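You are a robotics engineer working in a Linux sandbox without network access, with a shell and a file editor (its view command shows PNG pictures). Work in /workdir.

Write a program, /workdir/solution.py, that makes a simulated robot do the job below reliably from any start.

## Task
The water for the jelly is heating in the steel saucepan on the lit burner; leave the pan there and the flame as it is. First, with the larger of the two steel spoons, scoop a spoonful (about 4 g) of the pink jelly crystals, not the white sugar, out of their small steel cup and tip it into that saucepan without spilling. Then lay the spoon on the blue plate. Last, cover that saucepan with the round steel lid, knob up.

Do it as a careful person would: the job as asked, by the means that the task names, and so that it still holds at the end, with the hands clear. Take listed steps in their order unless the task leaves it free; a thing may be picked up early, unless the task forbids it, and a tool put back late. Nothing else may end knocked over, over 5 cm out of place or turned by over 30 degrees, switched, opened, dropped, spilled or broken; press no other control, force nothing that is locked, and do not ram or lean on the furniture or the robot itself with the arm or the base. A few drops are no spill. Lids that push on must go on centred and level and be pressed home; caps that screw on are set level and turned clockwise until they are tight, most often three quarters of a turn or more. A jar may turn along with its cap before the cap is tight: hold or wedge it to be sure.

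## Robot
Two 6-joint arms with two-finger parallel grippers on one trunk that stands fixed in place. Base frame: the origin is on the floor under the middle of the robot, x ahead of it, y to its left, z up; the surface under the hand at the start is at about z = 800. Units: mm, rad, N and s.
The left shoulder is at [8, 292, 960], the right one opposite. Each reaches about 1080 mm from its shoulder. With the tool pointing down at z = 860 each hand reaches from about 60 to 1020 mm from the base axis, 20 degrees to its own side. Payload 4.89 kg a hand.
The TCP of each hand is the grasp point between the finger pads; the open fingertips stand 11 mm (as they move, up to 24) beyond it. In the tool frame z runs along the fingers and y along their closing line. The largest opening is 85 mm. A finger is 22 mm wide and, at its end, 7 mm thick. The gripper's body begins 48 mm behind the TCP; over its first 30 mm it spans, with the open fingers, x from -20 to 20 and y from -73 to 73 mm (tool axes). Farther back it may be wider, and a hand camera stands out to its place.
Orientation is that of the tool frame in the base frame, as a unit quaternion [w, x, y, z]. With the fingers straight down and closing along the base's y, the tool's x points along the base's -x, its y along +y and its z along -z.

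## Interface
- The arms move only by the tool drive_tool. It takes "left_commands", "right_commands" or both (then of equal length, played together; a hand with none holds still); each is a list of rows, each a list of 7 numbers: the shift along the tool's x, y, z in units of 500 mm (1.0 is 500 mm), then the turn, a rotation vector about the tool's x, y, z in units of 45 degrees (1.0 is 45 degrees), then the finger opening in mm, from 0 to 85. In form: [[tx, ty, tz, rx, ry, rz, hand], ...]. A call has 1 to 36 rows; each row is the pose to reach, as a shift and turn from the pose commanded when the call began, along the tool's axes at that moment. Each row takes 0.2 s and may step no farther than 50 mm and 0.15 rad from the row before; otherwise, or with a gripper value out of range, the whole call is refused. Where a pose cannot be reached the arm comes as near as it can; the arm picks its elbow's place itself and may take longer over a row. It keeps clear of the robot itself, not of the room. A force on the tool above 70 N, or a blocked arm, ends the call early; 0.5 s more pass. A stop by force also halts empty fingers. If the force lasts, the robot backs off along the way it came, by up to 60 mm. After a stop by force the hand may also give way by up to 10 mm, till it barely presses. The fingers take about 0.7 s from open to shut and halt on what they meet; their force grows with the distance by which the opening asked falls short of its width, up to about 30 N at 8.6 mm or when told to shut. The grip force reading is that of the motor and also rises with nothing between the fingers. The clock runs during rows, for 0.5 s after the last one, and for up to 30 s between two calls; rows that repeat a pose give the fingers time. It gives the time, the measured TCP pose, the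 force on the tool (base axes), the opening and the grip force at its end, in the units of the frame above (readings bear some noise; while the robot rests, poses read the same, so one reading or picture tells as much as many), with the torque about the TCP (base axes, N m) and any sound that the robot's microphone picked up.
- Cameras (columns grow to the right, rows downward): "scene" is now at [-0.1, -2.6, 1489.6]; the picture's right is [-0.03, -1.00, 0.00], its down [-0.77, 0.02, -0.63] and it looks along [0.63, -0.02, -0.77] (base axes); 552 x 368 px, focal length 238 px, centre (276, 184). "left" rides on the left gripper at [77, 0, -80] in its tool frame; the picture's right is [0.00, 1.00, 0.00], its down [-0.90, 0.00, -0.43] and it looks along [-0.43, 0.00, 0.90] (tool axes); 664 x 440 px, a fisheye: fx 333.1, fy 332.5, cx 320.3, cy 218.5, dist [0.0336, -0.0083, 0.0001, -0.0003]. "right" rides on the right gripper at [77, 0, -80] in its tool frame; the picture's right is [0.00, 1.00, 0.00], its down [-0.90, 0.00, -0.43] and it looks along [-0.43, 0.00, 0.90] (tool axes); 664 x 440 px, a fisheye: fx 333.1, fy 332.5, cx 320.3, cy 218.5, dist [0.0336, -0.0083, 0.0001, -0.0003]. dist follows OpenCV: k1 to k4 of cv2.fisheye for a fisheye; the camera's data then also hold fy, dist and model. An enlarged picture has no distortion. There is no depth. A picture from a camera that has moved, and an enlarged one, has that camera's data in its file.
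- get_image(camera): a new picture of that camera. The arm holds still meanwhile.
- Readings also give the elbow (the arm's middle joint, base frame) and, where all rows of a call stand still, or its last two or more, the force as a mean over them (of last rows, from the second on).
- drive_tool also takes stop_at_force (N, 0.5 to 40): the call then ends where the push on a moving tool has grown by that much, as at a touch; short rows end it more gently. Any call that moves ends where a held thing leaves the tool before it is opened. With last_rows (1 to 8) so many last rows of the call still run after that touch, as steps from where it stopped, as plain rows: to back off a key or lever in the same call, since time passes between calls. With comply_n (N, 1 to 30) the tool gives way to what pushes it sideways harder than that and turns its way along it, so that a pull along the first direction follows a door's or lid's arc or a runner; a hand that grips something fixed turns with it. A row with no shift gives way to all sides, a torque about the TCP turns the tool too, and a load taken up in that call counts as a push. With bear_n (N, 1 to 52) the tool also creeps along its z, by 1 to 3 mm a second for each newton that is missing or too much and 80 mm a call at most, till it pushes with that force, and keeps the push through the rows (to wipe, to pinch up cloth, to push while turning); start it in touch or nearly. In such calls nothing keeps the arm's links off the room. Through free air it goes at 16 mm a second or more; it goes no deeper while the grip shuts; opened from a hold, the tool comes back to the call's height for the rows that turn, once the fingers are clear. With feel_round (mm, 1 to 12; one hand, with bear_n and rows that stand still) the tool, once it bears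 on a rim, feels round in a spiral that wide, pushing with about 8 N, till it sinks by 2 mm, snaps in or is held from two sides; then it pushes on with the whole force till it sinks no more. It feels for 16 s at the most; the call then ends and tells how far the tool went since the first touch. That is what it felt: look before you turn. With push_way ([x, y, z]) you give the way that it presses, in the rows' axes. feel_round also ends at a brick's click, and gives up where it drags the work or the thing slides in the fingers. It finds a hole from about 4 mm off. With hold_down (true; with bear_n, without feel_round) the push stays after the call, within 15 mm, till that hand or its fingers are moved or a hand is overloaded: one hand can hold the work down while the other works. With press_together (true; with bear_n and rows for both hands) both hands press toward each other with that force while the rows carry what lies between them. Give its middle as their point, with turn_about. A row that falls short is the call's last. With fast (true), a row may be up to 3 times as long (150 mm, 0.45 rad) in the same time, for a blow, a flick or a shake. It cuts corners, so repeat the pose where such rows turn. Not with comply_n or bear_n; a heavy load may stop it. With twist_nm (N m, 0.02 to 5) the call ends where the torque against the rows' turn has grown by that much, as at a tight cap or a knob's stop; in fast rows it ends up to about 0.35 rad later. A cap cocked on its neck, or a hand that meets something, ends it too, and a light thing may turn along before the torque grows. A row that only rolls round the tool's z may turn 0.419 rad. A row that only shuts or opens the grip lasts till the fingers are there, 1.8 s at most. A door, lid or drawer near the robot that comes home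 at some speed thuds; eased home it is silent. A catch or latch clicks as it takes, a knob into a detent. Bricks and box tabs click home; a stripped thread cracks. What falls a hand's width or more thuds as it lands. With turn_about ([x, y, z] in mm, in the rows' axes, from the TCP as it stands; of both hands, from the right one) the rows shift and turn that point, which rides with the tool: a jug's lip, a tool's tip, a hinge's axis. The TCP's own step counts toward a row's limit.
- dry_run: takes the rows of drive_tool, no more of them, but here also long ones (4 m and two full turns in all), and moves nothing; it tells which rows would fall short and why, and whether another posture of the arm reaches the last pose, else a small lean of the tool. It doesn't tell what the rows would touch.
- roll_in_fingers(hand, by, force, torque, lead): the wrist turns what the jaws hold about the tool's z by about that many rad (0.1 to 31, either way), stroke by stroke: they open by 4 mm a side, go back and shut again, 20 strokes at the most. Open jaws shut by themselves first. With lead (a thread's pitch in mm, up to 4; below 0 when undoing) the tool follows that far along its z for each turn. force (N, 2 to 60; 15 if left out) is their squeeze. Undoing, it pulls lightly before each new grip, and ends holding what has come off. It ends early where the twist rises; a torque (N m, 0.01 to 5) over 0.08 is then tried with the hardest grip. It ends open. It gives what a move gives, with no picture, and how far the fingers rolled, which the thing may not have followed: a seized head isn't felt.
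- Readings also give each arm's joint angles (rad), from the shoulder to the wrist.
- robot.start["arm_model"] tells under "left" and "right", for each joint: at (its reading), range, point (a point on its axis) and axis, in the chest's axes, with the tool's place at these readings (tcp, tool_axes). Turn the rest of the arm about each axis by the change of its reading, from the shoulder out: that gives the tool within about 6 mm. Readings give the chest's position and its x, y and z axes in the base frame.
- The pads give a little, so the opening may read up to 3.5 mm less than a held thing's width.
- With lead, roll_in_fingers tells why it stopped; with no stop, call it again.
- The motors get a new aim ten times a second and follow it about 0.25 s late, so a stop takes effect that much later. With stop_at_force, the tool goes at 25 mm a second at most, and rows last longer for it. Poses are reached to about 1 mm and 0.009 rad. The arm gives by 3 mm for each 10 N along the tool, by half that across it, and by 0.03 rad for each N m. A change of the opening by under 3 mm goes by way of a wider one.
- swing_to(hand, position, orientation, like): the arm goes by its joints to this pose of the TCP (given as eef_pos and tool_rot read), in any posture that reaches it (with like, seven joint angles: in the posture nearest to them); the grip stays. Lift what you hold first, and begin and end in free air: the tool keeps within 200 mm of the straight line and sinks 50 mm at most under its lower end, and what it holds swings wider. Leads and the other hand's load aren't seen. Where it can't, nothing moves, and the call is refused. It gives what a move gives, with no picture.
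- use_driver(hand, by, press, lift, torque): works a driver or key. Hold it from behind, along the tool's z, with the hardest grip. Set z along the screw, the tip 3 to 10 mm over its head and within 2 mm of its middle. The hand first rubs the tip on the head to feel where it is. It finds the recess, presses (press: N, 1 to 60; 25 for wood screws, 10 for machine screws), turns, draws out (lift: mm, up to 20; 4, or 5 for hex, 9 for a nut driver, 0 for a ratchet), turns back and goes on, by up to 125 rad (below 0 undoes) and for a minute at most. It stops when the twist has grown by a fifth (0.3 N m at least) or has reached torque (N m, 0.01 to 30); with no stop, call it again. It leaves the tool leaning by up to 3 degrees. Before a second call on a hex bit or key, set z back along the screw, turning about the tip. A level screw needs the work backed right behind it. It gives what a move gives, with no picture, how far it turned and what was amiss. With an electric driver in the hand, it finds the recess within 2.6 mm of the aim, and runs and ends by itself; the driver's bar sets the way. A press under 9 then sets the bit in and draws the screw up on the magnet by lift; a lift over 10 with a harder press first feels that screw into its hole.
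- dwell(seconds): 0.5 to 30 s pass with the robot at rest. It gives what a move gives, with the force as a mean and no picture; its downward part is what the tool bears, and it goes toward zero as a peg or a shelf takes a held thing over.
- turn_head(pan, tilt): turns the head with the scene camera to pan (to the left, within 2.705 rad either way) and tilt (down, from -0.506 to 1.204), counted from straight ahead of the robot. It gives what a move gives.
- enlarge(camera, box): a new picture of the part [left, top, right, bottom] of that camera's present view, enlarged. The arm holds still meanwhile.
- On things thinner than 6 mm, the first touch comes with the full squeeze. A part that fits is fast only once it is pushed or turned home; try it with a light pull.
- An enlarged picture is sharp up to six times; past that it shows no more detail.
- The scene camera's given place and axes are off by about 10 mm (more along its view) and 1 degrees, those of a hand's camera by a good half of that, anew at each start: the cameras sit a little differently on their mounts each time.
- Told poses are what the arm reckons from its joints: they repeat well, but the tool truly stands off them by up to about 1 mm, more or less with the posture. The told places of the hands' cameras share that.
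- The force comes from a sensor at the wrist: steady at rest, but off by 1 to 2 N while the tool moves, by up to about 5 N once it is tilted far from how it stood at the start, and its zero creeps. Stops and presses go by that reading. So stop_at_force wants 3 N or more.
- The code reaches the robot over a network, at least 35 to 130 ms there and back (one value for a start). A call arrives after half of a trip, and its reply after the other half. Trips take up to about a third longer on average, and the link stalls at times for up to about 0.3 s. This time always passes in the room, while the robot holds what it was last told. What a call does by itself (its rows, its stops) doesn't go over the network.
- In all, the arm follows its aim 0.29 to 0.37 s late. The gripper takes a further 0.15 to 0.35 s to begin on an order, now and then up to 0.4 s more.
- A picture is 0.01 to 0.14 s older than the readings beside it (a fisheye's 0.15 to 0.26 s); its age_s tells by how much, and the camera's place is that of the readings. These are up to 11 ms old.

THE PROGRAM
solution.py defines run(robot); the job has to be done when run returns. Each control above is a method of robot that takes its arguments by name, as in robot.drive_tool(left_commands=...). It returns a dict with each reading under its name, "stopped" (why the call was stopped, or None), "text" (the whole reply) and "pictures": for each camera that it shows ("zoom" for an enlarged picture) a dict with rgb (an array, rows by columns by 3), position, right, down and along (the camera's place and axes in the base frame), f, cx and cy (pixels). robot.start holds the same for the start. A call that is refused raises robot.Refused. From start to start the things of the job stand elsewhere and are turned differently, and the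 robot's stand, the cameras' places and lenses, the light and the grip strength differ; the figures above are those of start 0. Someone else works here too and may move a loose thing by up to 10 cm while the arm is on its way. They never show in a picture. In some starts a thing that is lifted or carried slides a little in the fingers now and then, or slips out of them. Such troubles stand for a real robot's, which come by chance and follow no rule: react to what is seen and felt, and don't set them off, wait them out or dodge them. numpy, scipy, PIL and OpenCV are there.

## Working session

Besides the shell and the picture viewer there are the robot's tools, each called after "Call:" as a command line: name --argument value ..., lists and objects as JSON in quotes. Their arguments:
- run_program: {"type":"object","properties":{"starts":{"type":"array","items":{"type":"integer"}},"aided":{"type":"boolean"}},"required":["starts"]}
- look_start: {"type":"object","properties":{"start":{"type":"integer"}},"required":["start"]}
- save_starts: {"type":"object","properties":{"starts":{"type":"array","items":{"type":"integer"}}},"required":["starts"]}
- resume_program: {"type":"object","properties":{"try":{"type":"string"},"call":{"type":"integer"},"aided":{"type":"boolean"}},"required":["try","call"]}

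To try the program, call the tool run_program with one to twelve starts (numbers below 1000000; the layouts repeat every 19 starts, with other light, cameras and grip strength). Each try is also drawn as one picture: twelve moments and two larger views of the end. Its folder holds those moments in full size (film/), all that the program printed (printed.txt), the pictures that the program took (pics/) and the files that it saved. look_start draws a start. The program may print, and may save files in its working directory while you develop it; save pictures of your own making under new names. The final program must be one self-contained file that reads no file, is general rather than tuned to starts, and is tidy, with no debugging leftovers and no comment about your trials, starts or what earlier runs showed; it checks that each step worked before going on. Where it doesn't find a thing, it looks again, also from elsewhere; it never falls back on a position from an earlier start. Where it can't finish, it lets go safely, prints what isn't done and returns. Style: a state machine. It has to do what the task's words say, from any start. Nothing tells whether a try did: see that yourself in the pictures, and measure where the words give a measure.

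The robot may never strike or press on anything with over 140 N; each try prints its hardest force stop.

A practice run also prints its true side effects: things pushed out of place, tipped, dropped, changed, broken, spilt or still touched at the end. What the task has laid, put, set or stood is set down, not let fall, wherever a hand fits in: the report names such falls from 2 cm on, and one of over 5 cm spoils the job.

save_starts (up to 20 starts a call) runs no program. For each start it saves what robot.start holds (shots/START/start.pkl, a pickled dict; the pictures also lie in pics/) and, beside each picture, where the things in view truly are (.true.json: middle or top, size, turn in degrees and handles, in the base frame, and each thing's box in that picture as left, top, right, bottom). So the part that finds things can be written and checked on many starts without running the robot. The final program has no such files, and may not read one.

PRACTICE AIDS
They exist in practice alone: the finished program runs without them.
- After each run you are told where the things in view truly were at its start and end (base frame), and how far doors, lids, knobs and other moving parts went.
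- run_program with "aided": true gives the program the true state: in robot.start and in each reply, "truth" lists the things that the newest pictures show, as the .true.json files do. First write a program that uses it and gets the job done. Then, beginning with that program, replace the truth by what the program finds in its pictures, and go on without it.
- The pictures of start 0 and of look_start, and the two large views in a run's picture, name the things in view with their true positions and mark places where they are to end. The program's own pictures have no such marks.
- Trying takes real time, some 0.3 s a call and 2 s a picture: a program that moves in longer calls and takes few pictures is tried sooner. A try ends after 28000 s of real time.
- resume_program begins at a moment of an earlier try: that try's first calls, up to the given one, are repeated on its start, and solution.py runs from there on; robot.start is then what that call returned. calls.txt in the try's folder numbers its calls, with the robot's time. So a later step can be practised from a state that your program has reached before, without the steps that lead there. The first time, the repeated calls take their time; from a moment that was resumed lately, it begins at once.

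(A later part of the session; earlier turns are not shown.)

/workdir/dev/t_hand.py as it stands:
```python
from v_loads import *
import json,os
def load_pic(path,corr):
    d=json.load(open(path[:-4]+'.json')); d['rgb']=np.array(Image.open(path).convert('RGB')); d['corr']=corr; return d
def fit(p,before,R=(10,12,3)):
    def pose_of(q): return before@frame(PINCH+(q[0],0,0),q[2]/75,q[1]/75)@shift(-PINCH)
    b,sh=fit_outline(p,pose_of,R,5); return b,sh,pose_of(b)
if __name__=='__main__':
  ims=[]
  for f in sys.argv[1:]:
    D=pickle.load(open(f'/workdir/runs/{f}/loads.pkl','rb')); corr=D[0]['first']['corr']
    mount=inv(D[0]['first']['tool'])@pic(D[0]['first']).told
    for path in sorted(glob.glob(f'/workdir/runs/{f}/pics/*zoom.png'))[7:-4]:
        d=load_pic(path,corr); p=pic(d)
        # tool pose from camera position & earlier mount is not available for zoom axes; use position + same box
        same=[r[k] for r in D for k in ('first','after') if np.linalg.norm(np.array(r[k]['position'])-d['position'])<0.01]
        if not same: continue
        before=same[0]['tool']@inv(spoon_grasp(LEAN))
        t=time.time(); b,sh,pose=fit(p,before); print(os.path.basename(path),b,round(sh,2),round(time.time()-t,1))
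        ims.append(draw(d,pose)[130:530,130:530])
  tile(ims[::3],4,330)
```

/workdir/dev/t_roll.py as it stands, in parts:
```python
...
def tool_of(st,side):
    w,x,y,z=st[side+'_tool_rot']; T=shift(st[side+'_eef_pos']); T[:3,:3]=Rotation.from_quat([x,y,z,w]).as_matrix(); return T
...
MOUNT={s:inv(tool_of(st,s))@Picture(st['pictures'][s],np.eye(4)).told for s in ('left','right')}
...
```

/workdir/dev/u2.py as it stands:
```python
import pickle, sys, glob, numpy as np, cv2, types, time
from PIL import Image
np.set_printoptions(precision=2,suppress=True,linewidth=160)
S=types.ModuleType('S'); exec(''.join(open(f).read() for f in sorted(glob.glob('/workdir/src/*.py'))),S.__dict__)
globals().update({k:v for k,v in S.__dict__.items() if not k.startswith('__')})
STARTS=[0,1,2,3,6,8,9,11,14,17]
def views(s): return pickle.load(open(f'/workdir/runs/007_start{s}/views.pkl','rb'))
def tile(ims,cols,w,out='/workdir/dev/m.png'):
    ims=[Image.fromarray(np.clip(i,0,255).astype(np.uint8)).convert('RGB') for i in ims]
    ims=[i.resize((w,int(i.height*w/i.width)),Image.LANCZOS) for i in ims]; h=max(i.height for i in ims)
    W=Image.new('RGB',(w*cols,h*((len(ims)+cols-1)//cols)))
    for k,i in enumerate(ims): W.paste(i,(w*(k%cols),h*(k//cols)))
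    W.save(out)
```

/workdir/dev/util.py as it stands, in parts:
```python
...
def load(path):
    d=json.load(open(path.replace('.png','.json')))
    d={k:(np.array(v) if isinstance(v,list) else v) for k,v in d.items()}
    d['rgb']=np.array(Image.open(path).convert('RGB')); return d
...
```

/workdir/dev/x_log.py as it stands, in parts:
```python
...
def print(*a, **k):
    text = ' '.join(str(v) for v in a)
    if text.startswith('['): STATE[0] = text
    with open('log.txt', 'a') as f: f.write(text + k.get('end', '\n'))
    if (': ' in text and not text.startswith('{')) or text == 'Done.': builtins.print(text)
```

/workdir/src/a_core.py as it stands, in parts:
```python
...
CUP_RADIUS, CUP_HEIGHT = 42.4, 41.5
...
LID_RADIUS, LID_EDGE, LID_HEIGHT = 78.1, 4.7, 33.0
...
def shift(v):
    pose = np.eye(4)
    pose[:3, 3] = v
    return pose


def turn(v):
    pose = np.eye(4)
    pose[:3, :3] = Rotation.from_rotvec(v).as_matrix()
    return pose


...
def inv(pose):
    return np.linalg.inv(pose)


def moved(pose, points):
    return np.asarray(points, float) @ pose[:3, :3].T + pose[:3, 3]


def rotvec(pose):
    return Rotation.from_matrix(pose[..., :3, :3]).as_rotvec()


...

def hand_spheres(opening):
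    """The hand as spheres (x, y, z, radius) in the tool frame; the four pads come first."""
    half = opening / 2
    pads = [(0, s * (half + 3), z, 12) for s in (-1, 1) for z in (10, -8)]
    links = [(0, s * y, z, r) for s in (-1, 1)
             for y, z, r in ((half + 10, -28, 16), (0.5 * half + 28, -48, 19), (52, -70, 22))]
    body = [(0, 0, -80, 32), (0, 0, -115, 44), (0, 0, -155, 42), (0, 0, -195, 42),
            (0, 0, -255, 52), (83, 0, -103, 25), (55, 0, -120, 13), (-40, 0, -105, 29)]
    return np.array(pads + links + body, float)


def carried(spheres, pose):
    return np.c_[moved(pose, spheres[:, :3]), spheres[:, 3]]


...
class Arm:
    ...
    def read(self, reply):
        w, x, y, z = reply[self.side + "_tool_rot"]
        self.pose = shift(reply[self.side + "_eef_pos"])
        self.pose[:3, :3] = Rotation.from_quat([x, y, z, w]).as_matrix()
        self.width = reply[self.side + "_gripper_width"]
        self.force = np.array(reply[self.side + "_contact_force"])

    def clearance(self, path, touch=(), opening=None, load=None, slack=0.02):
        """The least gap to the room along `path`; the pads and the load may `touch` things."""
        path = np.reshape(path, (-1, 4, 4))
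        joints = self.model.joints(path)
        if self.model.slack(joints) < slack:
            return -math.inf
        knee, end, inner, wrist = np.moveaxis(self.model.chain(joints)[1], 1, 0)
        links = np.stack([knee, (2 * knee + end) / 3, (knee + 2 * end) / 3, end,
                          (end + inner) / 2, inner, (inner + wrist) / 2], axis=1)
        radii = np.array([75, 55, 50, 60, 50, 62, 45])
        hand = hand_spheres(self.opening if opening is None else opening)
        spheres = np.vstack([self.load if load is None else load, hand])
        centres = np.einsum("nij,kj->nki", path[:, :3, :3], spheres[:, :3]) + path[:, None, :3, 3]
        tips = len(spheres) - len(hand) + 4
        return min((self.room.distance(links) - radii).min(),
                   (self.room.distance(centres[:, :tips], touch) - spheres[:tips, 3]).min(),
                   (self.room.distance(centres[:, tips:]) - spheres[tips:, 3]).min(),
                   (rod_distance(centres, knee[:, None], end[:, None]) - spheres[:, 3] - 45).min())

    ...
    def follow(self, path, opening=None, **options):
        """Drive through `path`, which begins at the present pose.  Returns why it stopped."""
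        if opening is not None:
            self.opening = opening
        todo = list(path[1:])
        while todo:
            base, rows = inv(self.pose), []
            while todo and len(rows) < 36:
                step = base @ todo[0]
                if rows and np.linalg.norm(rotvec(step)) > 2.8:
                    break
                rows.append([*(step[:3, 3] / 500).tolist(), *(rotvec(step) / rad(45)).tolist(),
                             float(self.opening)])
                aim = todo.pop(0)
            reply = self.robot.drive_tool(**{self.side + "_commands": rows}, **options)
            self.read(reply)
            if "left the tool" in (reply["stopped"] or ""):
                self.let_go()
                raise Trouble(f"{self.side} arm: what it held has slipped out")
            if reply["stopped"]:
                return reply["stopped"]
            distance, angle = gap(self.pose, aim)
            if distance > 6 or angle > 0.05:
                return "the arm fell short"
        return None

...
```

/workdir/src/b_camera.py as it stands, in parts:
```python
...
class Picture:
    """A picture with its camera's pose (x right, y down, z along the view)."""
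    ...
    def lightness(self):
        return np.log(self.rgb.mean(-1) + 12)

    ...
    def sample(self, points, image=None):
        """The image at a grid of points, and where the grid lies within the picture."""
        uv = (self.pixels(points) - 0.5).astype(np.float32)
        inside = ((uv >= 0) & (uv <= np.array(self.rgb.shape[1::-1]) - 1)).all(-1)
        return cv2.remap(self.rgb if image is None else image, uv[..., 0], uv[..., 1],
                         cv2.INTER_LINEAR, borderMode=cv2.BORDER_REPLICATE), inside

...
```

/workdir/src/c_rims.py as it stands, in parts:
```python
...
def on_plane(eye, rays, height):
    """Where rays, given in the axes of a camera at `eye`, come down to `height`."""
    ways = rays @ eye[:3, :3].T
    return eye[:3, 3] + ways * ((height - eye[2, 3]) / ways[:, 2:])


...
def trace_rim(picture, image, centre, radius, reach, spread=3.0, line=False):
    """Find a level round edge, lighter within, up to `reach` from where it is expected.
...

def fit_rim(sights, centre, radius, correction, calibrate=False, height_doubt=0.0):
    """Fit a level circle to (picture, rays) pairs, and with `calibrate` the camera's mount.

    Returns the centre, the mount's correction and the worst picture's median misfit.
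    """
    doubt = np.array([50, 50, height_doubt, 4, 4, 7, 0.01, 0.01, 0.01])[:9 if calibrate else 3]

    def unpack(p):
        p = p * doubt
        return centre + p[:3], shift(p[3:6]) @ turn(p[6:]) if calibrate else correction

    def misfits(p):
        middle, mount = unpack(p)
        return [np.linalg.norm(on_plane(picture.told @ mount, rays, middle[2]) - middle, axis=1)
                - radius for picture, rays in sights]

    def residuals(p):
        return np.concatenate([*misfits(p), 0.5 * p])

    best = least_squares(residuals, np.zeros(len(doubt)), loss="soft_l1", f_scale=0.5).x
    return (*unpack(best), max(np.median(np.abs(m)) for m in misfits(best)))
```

View /workdir/runs/011_start30/film.png

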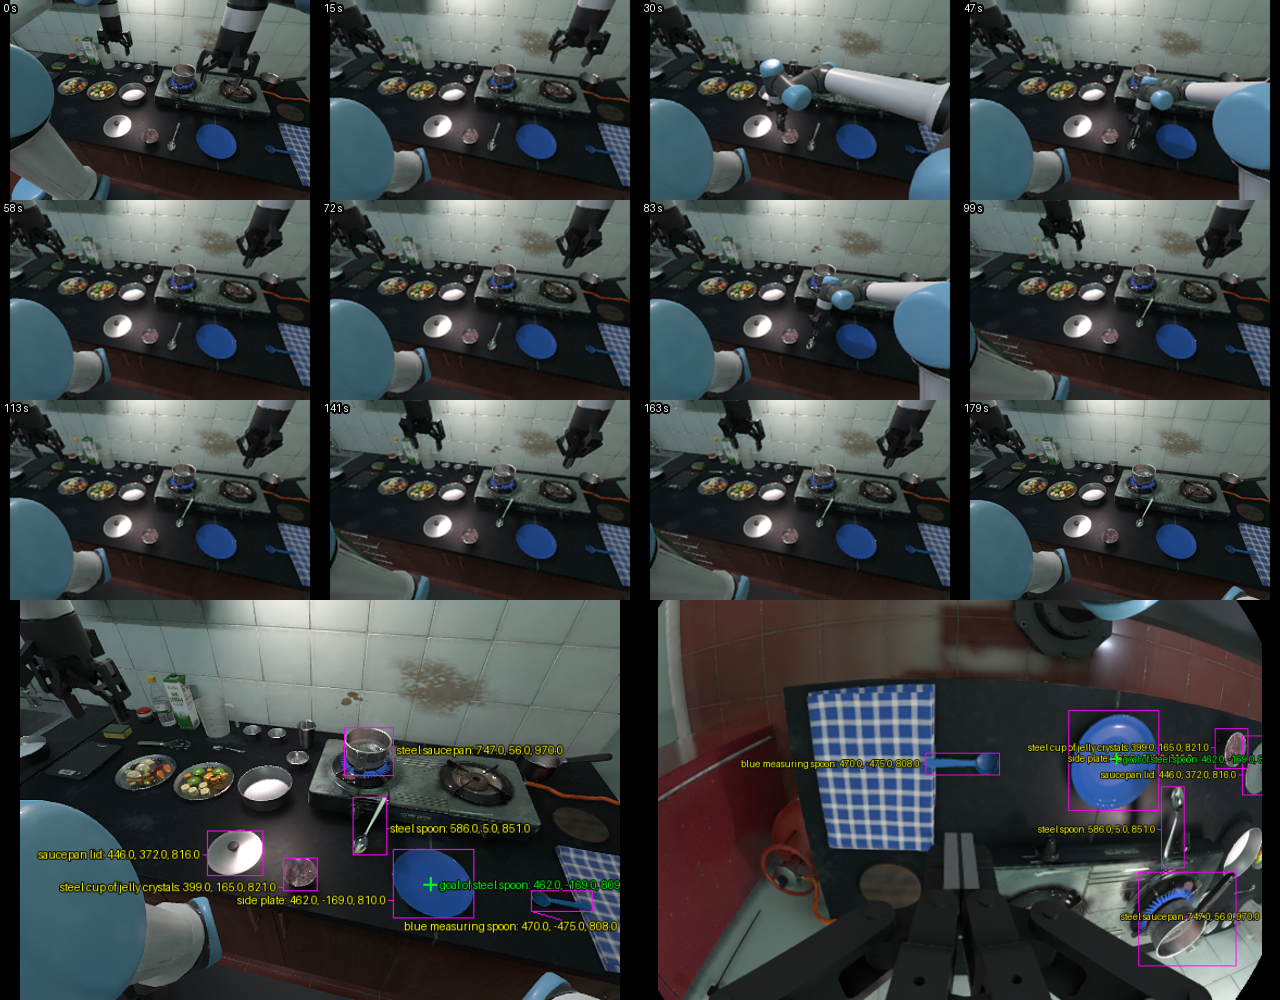

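```bash
cd /workdir && cat dev/v_loads.py dev/x_load.py dev/mkset.py dev/t_est.py dev/t_plan.py; ls shots | head -30; cat runs/011_start30/printed.txt
```

```text
from u2 import *
def pic(d): return Picture(d,d.get('corr',np.eye(4)))
def draw(d,pose=None,crop=None):
    p=pic(d); im=np.ascontiguousarray(d['rgb']).copy(); pts,_=spoon_outline(5)
    for u,v in p.pixels(moved(d['spoon'] if pose is None else pose,pts)): cv2.circle(im,(int(u),int(v)),2,(255,255,0),-1)
    return im
if __name__=='__main__':
    ims=[]
    for f in sys.argv[1:]:
        D=pickle.load(open(f'/workdir/runs/{f}/loads.pkl','rb'))
        print([(r['k'],round(r['depth'],1),r['shed'] and round(r['shed'])) for r in D])
        ims+=[draw(r['first']) for r in D]+[r['count']['rgb'] for r in D]
    tile(ims,5,280)


class Lab(Job):
    def __init__(self, robot):
        super().__init__(robot)
        self.k, self.zones, self.data = 0, [], []
        self.rng = np.random.default_rng(int(robot.start['pictures']['scene']['rgb'].sum()) % 100000)
        self.todo = ['a', 'b', 'c']

    def snap(self):
        arm = self.right
        p = self.cameras[arm].close_up(moved(arm.pose @ arm.held, (55, 0, 12)), 62)
        return dict(p.data, corr=self.cameras[arm].correction, spoon=arm.pose @ arm.held, tool=arm.pose)

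    def weigh(self):
        import pickle
        arm, cam = self.right, self.cameras[self.right]
        yaw = self.scoop_yaw
        rec = dict(k=self.k, depth=self.depth, first=self.snap(), shed=None)
        if self.k in (1, 3):
            rec['shed'] = float(self.rng.uniform(24, 42))
            arm.move(self.over_cup(yaw, 12, 46, rec['shed'] * 0.5), self.over_cup(yaw, 12, 40, rec['shed']), step=6, angle=0.05)
            self.robot.dwell(seconds=0.7)
            arm.move(self.over_cup(yaw, 29, 52, 0), *self.settle_poses(yaw), step=6, angle=0.06)
            rec['second'] = self.snap()
        cands = []
        for x in range(440, 640, 15):
            for y in range(-330, 330, 15):
                c = np.array([x, y, 800.])
                pts = c + np.outer([-50, 0, 50], heading(yaw))
                d = min(self.room.distance(pts + 5 * Z, ('counter',)).min(), x - (self.room.pan[0] - 490))
                if d > 42 and all(np.linalg.norm((c - z) * (1 / 75, 1 / 150, 0)) > 1 for z in self.zones):
                    cands.append((np.linalg.norm(c - self.room.cup), x, y))
        for _, x, y in sorted(cands):
            c = np.array([x, y, 800.])
            poses = [arm.holding(frame(c + a * heading(yaw) + h * Z, yaw, rad(d), rad(r)), TIP) for a, h, d, r in
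                     ((50, 80, 0, 0), (50, 22, 8, 0), (48, 11, 30, 0), (-40, 10, 60, 0), (-46, 12, 66, -35), (-46, 16, 60, -60))]
            if arm.clearance(straight([arm.pose, *poses], 20, 0.1), ('counter',)) > 5: break
        else:
            arm.move(self.over_cup(yaw, 5, 45, 30), self.over_cup(yaw, 0, 42, 70), step=6, angle=0.08)
            return None
        self.zones.append(c)
        arm.move(poses[0], step=20, angle=0.06); arm.move(*poses[1:3], step=10, angle=0.06); arm.move(*poses[3:], step=3, angle=0.06)
        arm.move(shift(60 * Z) @ arm.pose)
        self.loaded = False
        arm.move(poses[0])
        rec['after'] = self.snap()
        self.data.append(rec); rec['zone'] = c; rec['yaw'] = yaw
        pickle.dump(self.data, open('loads.pkl', 'wb'))
        self.k += 1
        self.depth = float(self.rng.uniform(2, 4.5) if self.k in (1, 3) else self.rng.uniform(-3, 2.5))
        return self.scoop if self.k < 5 else None

    def work(self):
        import pickle
        super().work()
        self.park(self.right)
        arm, cam = self.left, self.cameras[self.left]
        for rec in self.data:
            self.look(arm, rec['zone'], 260, (0, 20, -20, -40), 6, 12)
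            rec['count'] = dict(cam.close_up(rec['zone'], 95).data)
        pickle.dump(self.data, open('loads.pkl', 'wb'))


def run(robot):
    Lab(robot).work()


from v_loads import *
import os
def count(rec):
    p=pic(rec['count']); c=rec['zone']; h=heading(rec['yaw']); n=np.cross(Z,h)
    a,b=np.meshgrid(np.arange(-80,80,.2),np.arange(-34,34,.2))
    im,_=p.sample(c+2*Z+a[...,None]*h+b[...,None]*n); L=im[...,0]
    bg=cv2.morphologyEx(cv2.GaussianBlur(L,(0,0),2),cv2.MORPH_OPEN,np.ones((121,121),np.uint8)); bg=cv2.GaussianBlur(bg,(0,0),25)
    rough=(L-bg>35)&(im[...,0]>1.08*im[...,1])
    if rough.sum()<30: return np.zeros(0),im
    m=((L-bg>0.42*np.median((L-bg)[rough]))&(cv2.dilate(rough.astype(np.uint8),np.ones((9,9)))>0)).astype(np.uint8)
    k,lab,st,cen=cv2.connectedComponentsWithStats(m); A=st[1:,4]*.04
    return A[(A>2)&(A<700)],im
out=pickle.load(open('set.pkl','rb')) if os.path.exists('set.pkl') else {}
for f in sys.argv[1:]:
    if not os.path.exists(f'/workdir/runs/{f}/loads.pkl'): continue
    D=[r for r in pickle.load(open(f'/workdir/runs/{f}/loads.pkl','rb')) if 'count' in r]
    if not D: continue
    C=[count(r) for r in D]; allA=np.concatenate([c[0] for c in C]); one=allA[(allA>4)&(allA<11.5)].mean()
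    ns=[]
    for r,(A,im) in zip(D,C):
        n=int(np.maximum(1,np.round(A/one)).sum()); d=r.get('second',r['first'])
        pose,sh=fit_held_spoon(pic(d),d['tool']@inv(spoon_grasp(LEAN)) if f.startswith('009') else d['spoon'])
        e=inv(d['tool']@inv(spoon_grasp(LEAN)))@pose
        out[f,r['k']]=dict(n=n,pic=d,pose=pose,share=sh,after=r['after'],depth=r['depth'],shed=r['shed'],exit=r.get('exit'),im=im)
        ns.append(f"{n}(d{r['depth']:.1f} e{r.get('exit') or 0:.0f} sh{sh:.2f} r{np.degrees(rotvec(e)[0]):.0f})")
    print(f,f'one={one:.1f}',*ns,'sum',sum(out[f,r['k']]['n'] for r in D))
pickle.dump(out,open('set.pkl','wb'))
from v_loads import *
DS=pickle.load(open('set.pkl','rb'))
def rect(d,pose,cell=0.2):
    p=pic(d); x,y=np.meshgrid(np.arange(32,98,cell),np.arange(-22,22,cell),indexing='ij')
    im,_=p.sample(moved(pose,np.stack([x,y,0*x+8.5],-1))); inside=np.abs(y)<np.interp(x,SPOON_SHAPE[:,0],SPOON_SHAPE[:,1])-1.5
    return im[::-1],inside[::-1]
if __name__=='__main__':
    ims=[]
    for k,r in sorted(DS.items(),key=lambda kv:kv[1]['n']):
        if r['n']<5 and k[1]==3: continue
        im,ins=rect(r['pic'],r['pose']); L=np.log(im.mean(-1)+25)
        e=np.abs(cv2.GaussianBlur(L,(0,0),1)-cv2.GaussianBlur(L,(0,0),2.5)); e=cv2.GaussianBlur(np.minimum(e,0.08),(0,0),6)
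        o=np.hstack([im,np.dstack([e*4000*ins]*3)]).astype(np.float32); o=np.ascontiguousarray(np.clip(o,0,255).astype(np.uint8)); cv2.putText(o,str(r['n']),(5,25),0,0.9,(255,255,0),2); ims.append(o)
    tile(ims,4,350)
from u2 import *
import json
class Rb: pass
def truth(s):
    T={}
    for c in ['scene','left','right']:
        for t in json.load(open(f'/workdir/shots/{s}/pics/000_{c}.true.json'))['things']: T.setdefault(t['name'],t)
    return T
def job_for(s):
    rb=Rb(); rb.start=pickle.load(open(f'/workdir/shots/{s}/start.pkl','rb')); T=truth(s); j=Job(rb); g=lambda n: np.array([*T[n]['centre'][:2],800.])
    j.room.cup,j.room.plate,j.room.lid=g('steel cup of jelly crystals'),g('side plate'),g('saucepan lid'); j.room.pan=g('steel saucepan')+[69,-5.5,191.5]; j.room.pan_handle=rad(175)
    j.spoon=frame(g('steel spoon'),rad(T['steel spoon']['yaw'])); return j
if __name__=='__main__':
  for s in range(19):
    j=job_for(s); t0=time.time(); p=j.plan_spoon_grasp(rad(40)); a=j.right
    line=f'{s} '+('NO GRASP' if p is None else f"skew {np.degrees(rotvec(inv(j.spoon)@p[1]@inv(spoon_grasp(rad(40)))))[2]:.0f} back {np.linalg.norm((p[0]-p[1])[:2,3]):.0f} open {p[2]} clr {a.clearance(p[1],('counter',),p[2]):.0f}")
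    j.take_in_hand(inv(spoon_grasp(rad(40)))); a.opening=8
    try:
        sc,po,side=j.plan_transfer(); P=straight(j.pour_poses(po,side)); Q=straight(j.scoop_poses(sc)+j.settle_poses(sc))
        line+=f" | scoop {np.degrees(sc):.0f} clr {a.clearance(Q,('cup','counter')):.0f} sl {a.model.slack(a.model.joints(Q)):.2f} pour {np.degrees(po):.0f} {side} clr {a.clearance(P,('pan',)):.0f} sl {a.model.slack(a.model.joints(P)):.2f}"
    except Trouble as e: line+=str(e)
    print(line,round(time.time()-t0,1))
0
1
10
11
12
13
14
15
16
17
18
2
3
4
5
6
7
8
9
relay_spoon: right arm: what it held has slipped out
relay_spoon: right arm: what it held has slipped out
take_spoon: the spoon is not where it was
take_spoon: the spoon is not where it was
take_spoon: the spoon is not where it was
take_spoon: the spoon is not where it was
Not done: tip the crystals into the pan; lay the spoon on the plate; cover the pan
```

```bash
cd /workdir/dev && cat > t_fing.py <<'EOF'
from t_roll import *
CORR=pickle.load(open('corr.pkl','rb')); ims=[]
for s in (0,1,2,3,6,8,9,11,14,17):
    v=views(s)
    for key,c in (('survey_r','cup'),('survey_l','lid')):
        d=v[key]; p=Picture(d,CORR[s,c]); T=d['tool']
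        y,z=np.meshgrid(np.r_[-58:-36:.2,36:58:.2],np.arange(20,-36,-.2))
        im,_=p.sample(moved(T,np.stack([0*y+11,y,z],-1))); im=np.clip(255*(im/255)**0.6,0,255).astype(np.uint8).copy()
        ims.append(im)
print(v.keys())
tile(ims,7,180)
EOF
python3 t_fing.py
```

```text
dict_keys(['truth', 'survey_r', 'survey_l', 'stove', 'panr0', 'cup0', 'cup1', 'cup2', 'cup3', 'spoon0', 'plate0', 'lid0', 'lid1', 'lid2', 'lid3', 'panl0'])
```

View /workdir/dev/m.png

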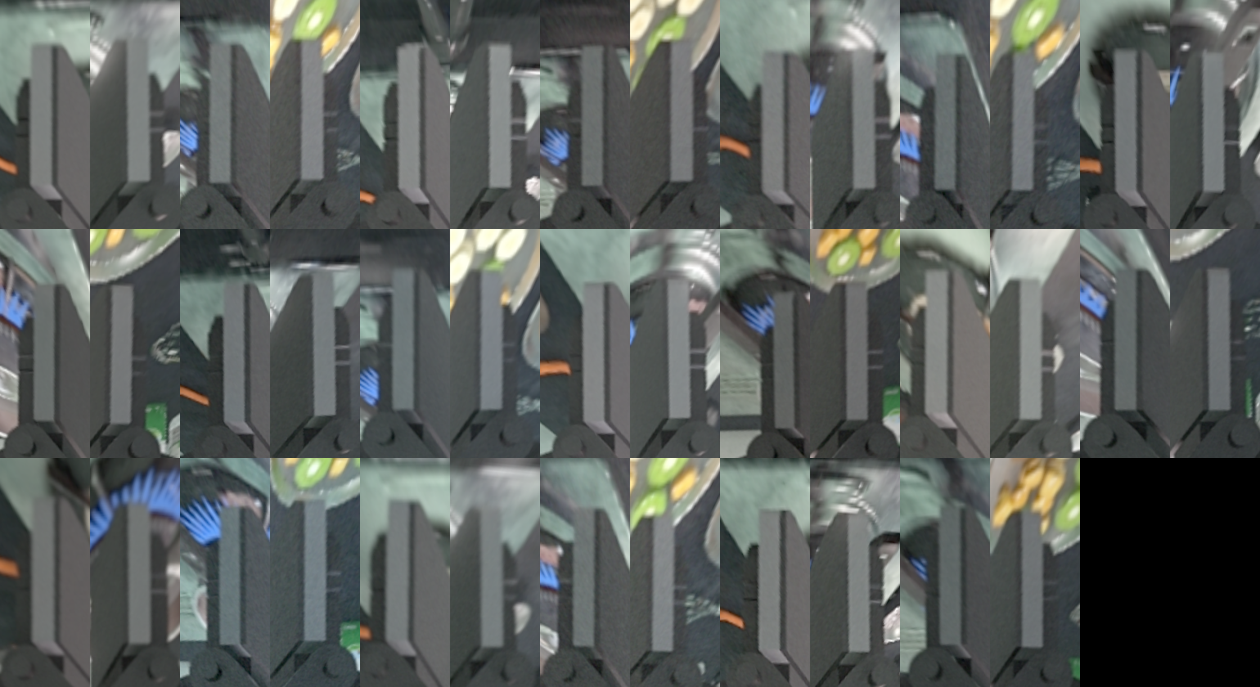

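```bash
cd /workdir/dev && cat > t_root.py <<'EOF'
from t_roll import *
ROOTS=np.array([(11,-47.0,-25.5),(11,47.0,-25.5)])
def finger_roots(picture, tool):
    y, z = np.meshgrid(np.arange(-20, 20.01, 0.2), np.arange(-22, 22.01, 0.2))
    aside, along = np.meshgrid(np.arange(-5, 5.01, 0.2), np.arange(-20, 20.01, 0.2))
    def step(t): return -t * np.exp(-0.5 * (t / 0.6) ** 2)
    sides = step(np.abs(aside) - 2.6) * (along > 1)
    end = step(-along) * (np.abs(aside) < 2)
    kernel = (sides / np.abs(sides).sum() + 0.5 * end / np.abs(end).sum())
    kernel = (kernel - kernel.mean()).astype(np.float32)
    found = []; sc=[]
    for root in ROOTS:
        grid = moved(tool, root + np.stack([0 * y, y, z], axis=-1))
        scores = cv2.filter2D(picture.sample(grid, picture.lightness())[0], -1, kernel, borderType=cv2.BORDER_REPLICATE)
        found.append(grid.reshape(-1, 3)[scores.argmax()]); sc.append(scores.max())
    return np.array(found), sc
if __name__=='__main__':
  CORR=pickle.load(open('corr.pkl','rb')); R=[]
  for s in range(19):
    st=pickle.load(open(f'/workdir/shots/{s}/start.pkl','rb')); line=f'{s:2d}'
    for side,key,c in (('right','survey_r','cup'),('left','survey_l','lid')):
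        T=tool_of(st,side); f,sc=finger_roots(Picture(st['pictures'][side],np.eye(4)),T); a=(moved(inv(T),f)-ROOTS)[:,1:]
        line+=f' | {a.ravel().round(1)} {min(sc):.2f}'
        if s in STARTS:
            d=views(s)[key]; f,sc=finger_roots(Picture(d,np.eye(4)),d['tool']); b=(moved(inv(d['tool']),f)-ROOTS)[:,1:]
            f,sc=finger_roots(Picture(d,CORR[s,c]),d['tool']); R.append((moved(inv(d['tool']),f)-ROOTS)[:,1:].ravel())
            line+=f' d{np.abs(a-b).max():.1f}'
    print(line)
  print(np.mean(R,0),np.std(R,0))
EOF
python3 t_root.py
```

```text
 0 | [-1.4  0.  19.8 18.6] 0.46 d18.2 | [-5.8  7.4  3.8  7.8] 0.52 d0.4
 1 | [ 2.6  3.  -2.   6.2] 0.49 d16.4 | [3.8 1.4 2.4 1.6] 0.53 d0.8
 2 | [-4.4 -4.  -9.2 -2.8] 0.49 d0.2 | [ 9.8 10.6  7.2 11.6] 0.50 d8.2
 3 | [-0.   3.4  0.4 20.8] 0.48 d15.4 | [-3.8 -2.8 -2.2  0. ] 0.53 d8.4
 4 | [-0.6  3.2 -0.8  8.4] 0.46 | [-3.8 -3.4 -5.  -3. ] 0.48
 5 | [  9.  -11.6   5.4 -10. ] 0.53 | [-1.   3.4 -2.2  5. ] 0.54
 6 | [ 3.4 -6.  -0.  -5.8] 0.54 d0.6 | [ 2.4  4.  -1.4  5. ] 0.51 d0.4
 7 | [-5.6 -8.8 -1.  -7.2] 0.51 | [-9.2 -0.  -4.4 -0.4] 0.50
 8 | [-1.  -7.6 -8.6 -5.6] 0.49 d1.6 | [  0.4  -9.2  -4.8 -10. ] 0.56 d0.6
 9 | [ -3.    2.  -14.   20.8] 0.49 d17.2 | [-1.2 -3.6 -3.4 -3.6] 0.48 d23.8
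10 | [-2.4 -4.8  1.6 -2.8] 0.50 | [ 1.2  3.4 -7.2  4.6] 0.46
11 | [  1.2  -5.  -12.2  -2.8] 0.43 d22.6 | [-4.2 -3.  -1.  -2.8] 0.56 d0.6
12 | [-5.2 20.   4.2  4. ] 0.61 | [-0.2 -7.  -2.8 -6.2] 0.51
13 | [ 1.  -5.8  5.  -5. ] 0.49 | [ 7.2 -2.6  6.6 -3.6] 0.52
14 | [ 5.4 -0.4  1.6  2.4] 0.47 d0.6 | [4.2 1.  1.2 1.2] 0.53 d14.4
15 | [ 0.8  2.8 -2.6  5. ] 0.50 | [ 2.2 -2.4 -4.4 -2.2] 0.53
16 | [-2.  -6.6  2.6 -6.8] 0.48 | [-6.4 -1.4 -5.  -1.6] 0.51
17 | [ 5.  -1.8  3.6  1. ] 0.56 d0.4 | [ 0.2  1.  -3.6  0.4] 0.52 d0.6
18 | [-5.2 -7.4  0.6 -7.4] 0.55 | [-1.4 -9.  -5.2 -7.2] 0.48
[0.12 1.53 0.36 0.66] [4.82 6.97 2.96 4.09]
```

```bash
cd /workdir/dev && python3 - <<'EOF'
import re
s=open('t_root.py').read()
a=s.index('def finger_roots'); b=s.index("if __name__")
s=s[:a]+'''def finger_roots(picture, tool):
    y, z = np.meshgrid(np.arange(-18, 18, 0.2), np.arange(-22, 48, 0.2))
    found = []; sc=[]
    for root in ROOTS:
        grid = moved(tool, root + np.stack([0 * y, y, z], axis=-1))
        layer = cv2.GaussianBlur(picture.sample(grid, picture.lightness())[0], (0, 0), 2.5)
        along, aside = (s / (np.abs(s) + 0.04) for s in np.gradient(layer))
        sides = cv2.blur(np.roll(aside, 13, 1) - np.roll(aside, -13, 1), (1, 111), anchor=(0, 0))
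        scores = (sides + cv2.blur(along, (17, 1)))[:220]
        found.append(grid.reshape(-1, 3)[scores.argmax()]); sc.append(scores.max())
    return np.array(found), sc
'''+s[b:]
open('t_root.py','w').write(s)
EOF
python3 t_root.py
```

```text
 0 | [-1.4  0.   1.4  1.2] 1.91 d0.4 | [-5.8  7.4  3.6  7.8] 2.13 d0.2
 1 | [ 2.6  3.6 -2.   6.4] 1.96 d0.4 | [3.8 1.4 2.4 1.6] 2.15 d0.8
 2 | [-4.4 -4.  -9.2 -2.8] 2.00 d0.2 | [ 9.8 10.6 -0.6 10.4] 2.10 d0.4
 3 | [-0.   3.4 -8.   5.4] 2.02 d0.6 | [ 4.8 -0.6 -2.2  0. ] 2.10 d0.4
 4 | [-0.8  4.  -9.4  6.2] 1.96 | [-3.8 -3.4 -5.  -3. ] 2.09
 5 | [  9.  -11.2   5.4 -10. ] 2.06 | [-1.   3.4 -2.2  5. ] 2.17
 6 | [ 3.4 -6.  -0.  -5.8] 2.09 d0.6 | [ 2.4  4.  -1.4  5. ] 2.15 d0.4
 7 | [-5.4 -8.8 -1.  -7. ] 2.04 | [-9.2 -0.  -4.4 -0.2] 2.12
 8 | [-1.2 -6.4 -8.6 -5.6] 2.01 d0.4 | [  0.4  -9.2  -4.8 -10. ] 2.20 d0.6
 9 | [-2.8  2.   3.8  4.6] 2.01 d0.6 | [-1.4 -3.4 -3.4 -3.6] 1.99 d0.6
10 | [-2.4 -4.8  1.4 -2.8] 2.02 | [ 1.2  3.4 -7.2  4.6] 2.07
11 | [  1.2  -4.6 -12.2  -2.8] 1.94 d0.6 | [-4.2 -3.  -1.  -2.8] 2.20 d0.6
12 | [4.  1.8 4.2 4. ] 2.06 | [-0.4 -7.  -2.8 -6. ] 2.13
13 | [ 1.  -5.8  5.  -5. ] 2.03 | [ 7.2 -2.6  6.6 -3.6] 2.15
14 | [ 5.4 -0.6  1.6  2.4] 1.93 d0.6 | [4.2 1.  1.2 1.2] 2.17 d0.6
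15 | [ 0.8  2.8 -2.6  5. ] 2.03 | [ 2.2 -2.4 -4.4 -2.2] 2.17
16 | [-2.  -6.6  2.6 -6.6] 1.96 | [-6.4 -1.4 -5.  -1.6] 2.13
17 | [ 5.  -0.8  3.6  1. ] 2.05 d0.4 | [ 0.2  1.  -3.6  0.4] 2.16 d0.6
18 | [-5.2 -7.2  0.6 -7.4] 2.12 | [ 6.8 -6.6 -5.2 -7.2] 2.06
[ 0.39 -1.2  -0.1  -0.26] [1.57 1.46 1.62 1.12]
```

```bash
cd /workdir/dev && cat > /tmp/a.py <<'EOF'
import sys; sys.path.insert(0,'/workdir/dev')
from t_roll import *
v=views(0)
for k in ('survey_r','cup0','cup1','cup2','cup3','spoon0','panr0'):
    d=v[k]; m=inv(MOUNT['right'])@inv(d['tool'])@Picture(d,np.eye(4)).told
    print(k,d['rgb'].shape,round(d['f']),round(d['cx']),round(d['cy']),d.get('model'),m[:3,3],np.degrees(rotvec(m)))
K=pickle.load(open('/workdir/runs/011_start21/kept.pkl','rb'))
for d in K[:2]:
    m=inv(MOUNT['right'])@inv(d['tool'])@Picture(d,np.eye(4)).told
    print(d['rgb'].shape,round(d['f']),round(d['cx']),round(d['cy']),m[:3,3],np.degrees(rotvec(m)))
print(v['truth'][0] if isinstance(v['truth'],list) else v['truth'])
EOF
python3 /tmp/a.py; cat t_cal.py
```

```text
survey_r (440, 664, 3) 333 320 218 fisheye [-0.1  -0.31 -0.04] [-0.01  0.02  0.01]
cup0 (664, 664, 3) 1806 328 841 None [-0.07 -0.72 -0.44] [ 0.04  0.03 -0.03]
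cup1 (664, 664, 3) 1016 324 532 None [-0.11  0.43  0.29] [-0.15  0.02 -0.01]
cup2 (664, 664, 3) 1023 333 532 None [ 1.46 -0.68  0.16] [ 0.03  0.07 -0.03]
cup3 (664, 664, 3) 933 336 718 None [-0.04 -0.42 -0.35] [ 0.01 -0.   -0.06]
spoon0 (664, 664, 3) 670 326 478 None [-0.34 -0.32  0.29] [-0.12  0.04 -0.02]
panr0 (664, 664, 3) 871 336 549 None [-0.25 -0.42  0.31] [-0.01  0.01 -0.18]
(664, 664, 3) 586 348 491 [ 1.32 -1.14  0.26] [-0.19  0.12 -0.04]
(664, 664, 3) 579 339 490 [1.05 1.   0.96] [0.08 0.03 0.03]
{'steel spoon': {'name': 'steel spoon', 'centre': [485.0, -45.0, 809.0], 'size': [189.0, 39.0, 18.0], 'yaw': 3.0, 'tilt': 0, 'foot_top_z': [800.0, 818.0], 'handles': [[459.0, -46.0, 808.0]]}, 'steel cup of jelly crystals': {'name': 'steel cup of jelly crystals', 'centre': [496.0, 60.0, 821.0], 'size': [82.0, 82.0, 43.0], 'yaw': 147.0, 'tilt': 0, 'foot_top_z': [800.0, 843.0]}, 'steel saucepan': {'name': 'steel saucepan', 'centre': [797.0, 6.0, 970.0], 'size': [286.0, 147.0, 115.0], 'yaw': 175.0, 'tilt': 0, 'foot_top_z': [912.0, 1027.0], 'handles': [[716.0, 7.0, 1006.0]]}, 'side plate': {'name': 'side plate', 'centre': [467.0, -272.0, 810.0], 'size': [200.0, 197.0, 20.0], 'yaw': -16.0, 'tilt': 0, 'foot_top_z': [800.0, 820.0]}, 'saucepan lid': {'name': 'saucepan lid', 'centre': [493.0, 371.0, 816.0], 'size': [156.0, 156.0, 33.0], 'yaw': -9.0, 'tilt': 0, 'foot_top_z': [800.0, 833.0], 'handles': [[493.0, 371.0, 827.0]]}}
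from u2 import *
from scipy.optimize import least_squares
I=np.eye(4); CORR={}
def free(sights,c,R,corr=None):
    def f(p):
        m=corr if corr is not None else shift(p[4:7]*4)@turn(p[7:10]*.007)
        return np.concatenate([np.linalg.norm(on_plane(pic.told@m,r,c[2]+p[2])-c-p[:3],axis=1)-R-p[3] for pic,r in sights]+[.5*p[4:]])
    return least_squares(f,np.zeros(10),loss='soft_l1',f_scale=.5).x
for name,key,R,h in (('cup','steel cup of jelly crystals',CUP_RADIUS,CUP_HEIGHT),('lid','saucepan lid',LID_RADIUS,LID_EDGE)):
    for s in STARTS:
        v=views(s); c=np.array([*v['truth'][key]['centre'][:2],800+h])
        sights=[];sh=[]
        for k in range(4):
            pic=Picture(v[f'{name}{k}'],I); r,share=trace_rim(pic,pic.lightness(),c,R,14); sights.append((pic,r)); sh.append(share)
        m,corr,mis=fit_rim(sights,c,R,I,True); CORR[s,name]=corr
        print(name,s,np.array(sh),m-c,corr[:3,3],np.degrees(rotvec(corr)),round(mis,2),'free',free(sights,c,R)[:4])
pickle.dump(CORR,open('corr.pkl','wb'))
```

```bash
cd /workdir && cp -r src dev/src_v2 && python3 - <<'EOF'
s=open('src/a_core.py').read()
a=s.index('def hand_spheres'); b=s.index('def carried')
s=s[:a]+'''def hand_spheres(opening):
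    """The hand as spheres (x, y, z, radius) in the tool frame; the pads' twelve come first."""
    half = opening / 2
    tip = math.sqrt(57.5 ** 2 - (half - 5.5) ** 2) - 33
    finger = ((7, half + 3.5, tip - 4, 4.2), (6, half + 5, tip - 16, 6), (5, half + 5, tip - 29, 7),
              (10, half + 8, tip - 44, 10), (2, half + 22, tip - 51, 12),
              (2, half / 2 + 37, tip / 2 - 61, 15), (0, 52, -72, 22))
    body = [(0, 0, -80, 32), (0, 0, -115, 44), (0, 0, -155, 42), (0, 0, -195, 42),
            (0, 0, -255, 52), (83, 0, -103, 25), (55, 0, -120, 13), (-40, 0, -105, 29)]
    return np.array([(i * x, k * y, z, r) for x, y, z, r in finger
                     for i in (-1, 1) for k in (-1, 1)] + body)


'''+s[b:]
s=s.replace("tips = len(spheres) - len(hand) + 4","tips = len(spheres) - len(hand) + 12")
s=s.replace('''        """Drive through `path`, which begins at the present pose.  Returns why it stopped."""
        if opening is not None:
            self.opening = opening
        todo = list(path[1:])
''','''        """Drive from the present pose through `path` and settle.  Returns why it stopped."""
        if opening is not None:
            self.opening = opening
        todo = [*path[1:], path[-1], path[-1]]
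''')
open('src/a_core.py','w').write(s)

s=open('src/c_rims.py').read()
a=s.index('def fit_rim')
s=s[:a]+'''def rim_misfits(eye, rays, centre, radius):
    return np.linalg.norm(on_plane(eye, rays, centre[2]) - centre, axis=1) - radius


def fit_rim(picture, rays, centre, radius):
    """The middle of the level circle that the rays meet, and their median misfit."""
    def misfits(p):
        return rim_misfits(picture.pose, rays, centre + (*p, 0), radius)

    best = least_squares(misfits, np.zeros(2), loss="soft_l1", f_scale=0.5).x
    return centre + (*best, 0), np.median(np.abs(misfits(best)))


# ---------------------------------------------------------------- calibration

FINGER_ROOTS = np.array([(11, -46.8, -26.2), (11, 46.8, -26.2)])


def finger_roots(picture, tool):
    """Rays to where the light strips on the sides of the wide open fingers begin."""
    y, z = np.meshgrid(np.arange(-18, 18, 0.1), np.arange(-22, 48, 0.1))
    found = []
    for root in FINGER_ROOTS:
        grid = moved(tool, root + np.stack([0 * y, y, z], axis=-1))
        layer = cv2.GaussianBlur(picture.sample(grid, picture.lightness())[0], (0, 0), 5)
        along, aside = (slope / (np.abs(slope) + 0.02) for slope in np.gradient(layer))
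        sides = cv2.blur(np.roll(aside, 26, 1) - np.roll(aside, -26, 1), (1, 220), anchor=(0, 0))
        found.append(grid.reshape(-1, 3)[(sides + cv2.blur(along, (35, 1)))[:440].argmax()])
    return picture.rays(np.array(found))


def fit_mount(mount, roots, sights, centre, radius):
    """Fit a camera's mount to its view of the fingers and to (picture, rays) views of one rim.

    Returns the rim's middle, the mount's correction and the worst view's median misfit.
    """
    def unpack(p):
        return centre + (*(50 * p[:2]), 0), shift(8 * p[2:5]) @ turn(0.01 * p[5:])

    def misfits(p):
        middle, correction = unpack(p)
        return [rim_misfits(picture.told @ correction, rays, middle, radius)
                for picture, rays in sights]

    def residuals(p):
        seen = moved(inv(mount @ unpack(p)[1]), FINGER_ROOTS)
        astray = (seen - roots * np.linalg.norm(seen, axis=1, keepdims=True))[:, :2]
        return np.concatenate([*misfits(p), np.tile((astray * (4, 1)).ravel(), 20), 0.5 * p])

    best = least_squares(residuals, np.zeros(8), loss="soft_l1", f_scale=0.5).x
    return (*unpack(best), max(np.median(np.abs(m)) for m in misfits(best)))
'''
open('src/c_rims.py','w').write(s)
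EOF
cd dev && cat > t_cal.py <<'EOF'
from t_roll import *
I=np.eye(4); OLD=pickle.load(open('corr.pkl','rb')); CORR={}
for name,key,R,h,side,sv in (('cup','steel cup of jelly crystals',CUP_RADIUS,CUP_HEIGHT,'right','survey_r'),('lid','saucepan lid',LID_RADIUS,LID_EDGE,'left','survey_l')):
    for s in STARTS:
        v=views(s); c=np.array([*v['truth'][key]['centre'][:2],800+h]); st=pickle.load(open(f'/workdir/shots/{s}/start.pkl','rb'))
        mount=inv(tool_of(st,side))@Picture(st['pictures'][side],I).told
        p=Picture(v[sv],I); roots=finger_roots(p,p.told@inv(mount)); sights=[]
        for k in range(4):
            pic=Picture(v[f'{name}{k}'],I); r,share=trace_rim(pic,pic.lightness(),c,R,14); sights.append((pic,r))
        m,corr,mis=fit_mount(mount,roots,sights,c,R); CORR[s,name]=corr
        seen=moved(inv(mount@corr),FINGER_ROOTS); astray=(seen-roots*np.linalg.norm(seen,axis=1,keepdims=True))[:,:2]
        print(name,s,(m-c)[:2],corr[:3,3].round(1),(corr-OLD[s,name])[:3,3].round(1),np.degrees(rotvec(corr)).round(1),round(mis,2),astray.ravel().round(1))
pickle.dump(CORR,open('corr2.pkl','wb'))
EOF
python3 t_cal.py
```

```text
cup 0 [ 0.92 -1.4 ] [0.2 1.3 1.5] [0.5 0.5 1.4] [ 0.1 -0.3 -0.6] 0.38 [ 0.2 -1.  -0.   1.5]
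cup 1 [-0.24  1.04] [ 1.2  1.8 -9.5] [-0.2  0.1  1.4] [ 0.5 -0.1  1. ] 0.38 [ 0.1 -0.3 -0.1  0.1]
cup 2 [0.29 0.56] [ 7.7 -3.1 -1.1] [-0.3  0.3  1.3] [-0.3  0.1  0.6] 0.35 [ 0.  -0.2 -0.1 -0.1]
cup 3 [ 0.41 -1.05] [  5.6  -0.  -12.3] [ 0.1 -0.1  1.1] [ 0.2 -0.3  0.4] 0.39 [ 0.1 -1.  -0.   0.1]
cup 6 [0.53 0.28] [-1.9 -3.8  2.5] [-0.1 -0.3  0.8] [-0.6 -0.1 -0.4] 0.3 [ 0.  -0.7 -0.  -0. ]
cup 8 [1.67 0.6 ] [ 6.  -5.  -1.1] [-0.2 -0.4  0.2] [-0.2 -0.3  0.3] 0.26 [-0.  -0.6 -0.  -0.3]
cup 9 [-0.75 -0.68] [-1.   4.1  1.8] [0.6 0.6 1.4] [0.2 0.5 0. ] 0.5 [ 0.2 -0.3 -0.   0.9]
cup 11 [-0.96  1.43] [ 7.4 -8.  -9.2] [-0.2  1.1  1.3] [-0.2  0.1  0.7] 0.7 [ 0.1  0.2 -0.1  0.6]
cup 14 [ 1.16 -1.08] [-4.3 -0.1 -4.6] [0.8 0.2 1. ] [0.3 0.6 0.1] 0.4 [ 0.1 -0.9 -0.   0.8]
cup 17 [0.51 0.74] [-1.6 -0.4 -1.6] [-0.1 -0.2  1.8] [-0.5 -0.7  1.4] 0.44 [ 0.1 -0.7 -0.1 -0.5]
lid 0 [ 0.25 -1.19] [-0.8  6.   0.9] [ 0.3  0.4 -0.5] [ 0.1  0.6 -1. ] 0.39 [-0.   0.2  0.1  1.5]
lid 1 [0.25 0.67] [-3.3 -0.6 -2.1] [-0.5  0.1 -0.8] [-0.2  0.2  0. ] 0.34 [-0.1  1.   0.1  0.9]
lid 2 [ 0.64 -0.24] [ -7.4   1.9 -19.4] [ 0.8 -1.1 -1.2] [ 0.5  0.7 -1.1] 0.36 [-0.1 -0.2  0.3  0.8]
lid 3 [ 0.13 -0.66] [-2.2 -3.4 -5.5] [ 1.1 -1.8 -1. ] [-0.7  0.2 -0.4] 0.47 [-0.  -0.3  0.2  0.4]
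lid 6 [1.27 0.25] [-1.1  0.4 -7.1] [ 0.1 -0.1 -1.1] [0.3 0.3 0. ] 0.34 [-0.1  0.9  0.2  1.3]
lid 8 [1.36 0.02] [ 2.2 -6.1  4.6] [-0.5 -2.5 -1.3] [-0.1 -0.1 -0.4] 0.81 [-0.2 -0.   0.1  0.1]
lid 9 [-0.64 -0.14] [ 4.  -3.5  1.8] [-0.4  1.1 -0.2] [-0.4 -0.7  0.5] 0.3 [-0.   1.3  0.   0.8]
lid 11 [0.18 0.93] [0.9 0.6 5.2] [-0.1 -0.9 -1.3] [ 0.8  0.7 -0.5] 0.46 [-0.2  0.7  0.2  1.2]
lid 14 [ 0.65 -0.97] [-4.6 -0.2 -3.2] [ 0.8 -1.3 -1.2] [ 0.   0.6 -0.7] 0.46 [-0.1 -0.1  0.3  0.5]
lid 17 [0.08 0.44] [ 3.1 -0.2 -4. ] [-0.3 -1.2 -1. ] [ 0.4 -0.5  0.5] 0.27 [-0.1  0.6  0.1 -0.2]
```

```bash
cd /workdir/dev && cat > t_cal2.py <<'EOF'
from t_roll import *
I=np.eye(4)
def fit(mount,roots,sights,centre,radius):
    def unpack(p): return centre+(50*p[0],50*p[1],3*p[8]), shift(8*p[2:5])@turn(0.01*p[5:8]), radius+3*p[9]
    def misfits(p):
        m,c,r=unpack(p); return [rim_misfits(pic.told@c,rays,m,r) for pic,rays in sights]
    def residuals(p):
        seen=moved(inv(mount@unpack(p)[1]),FINGER_ROOTS); astray=(seen-roots*np.linalg.norm(seen,axis=1,keepdims=True))[:,:2]
        return np.concatenate([*misfits(p),np.tile((astray*(4,1)).ravel(),20),0.5*p])
    b=least_squares(residuals,np.zeros(10),loss='soft_l1',f_scale=.5).x
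    seen=moved(inv(mount@unpack(b)[1]),FINGER_ROOTS); astray=(seen-roots*np.linalg.norm(seen,axis=1,keepdims=True))[:,:2]
    return np.r_[3*b[8:],max(np.median(np.abs(m)) for m in misfits(b)),astray[:,1]]
for name,key,R,h,side,sv in (('cup','steel cup of jelly crystals',CUP_RADIUS,CUP_HEIGHT,'right','survey_r'),('lid','saucepan lid',LID_RADIUS,LID_EDGE,'left','survey_l')):
    out=[]
    for s in STARTS:
        v=views(s); c=np.array([*v['truth'][key]['centre'][:2],800+h]); st=pickle.load(open(f'/workdir/shots/{s}/start.pkl','rb'))
        mount=inv(tool_of(st,side))@Picture(st['pictures'][side],I).told
        p=Picture(v[sv],I); roots=finger_roots(p,p.told@inv(mount)); sights=[]
        for k in range(4):
            pic=Picture(v[f'{name}{k}'],I); r,share=trace_rim(pic,pic.lightness(),c,R,14); sights.append((pic,r))
        out.append(fit(mount,roots,sights,c,R))
    print(name,np.mean(out,0),np.std(out,0))
EOF
python3 t_cal2.py
```

```text
cup [ 0.45 -0.33  0.28 -0.35  0.53] [1.48 0.25 0.05 0.25 0.62]
lid [-0.06  0.45  0.29 -0.21  0.08] [1.13 0.32 0.09 0.41 0.34]
```

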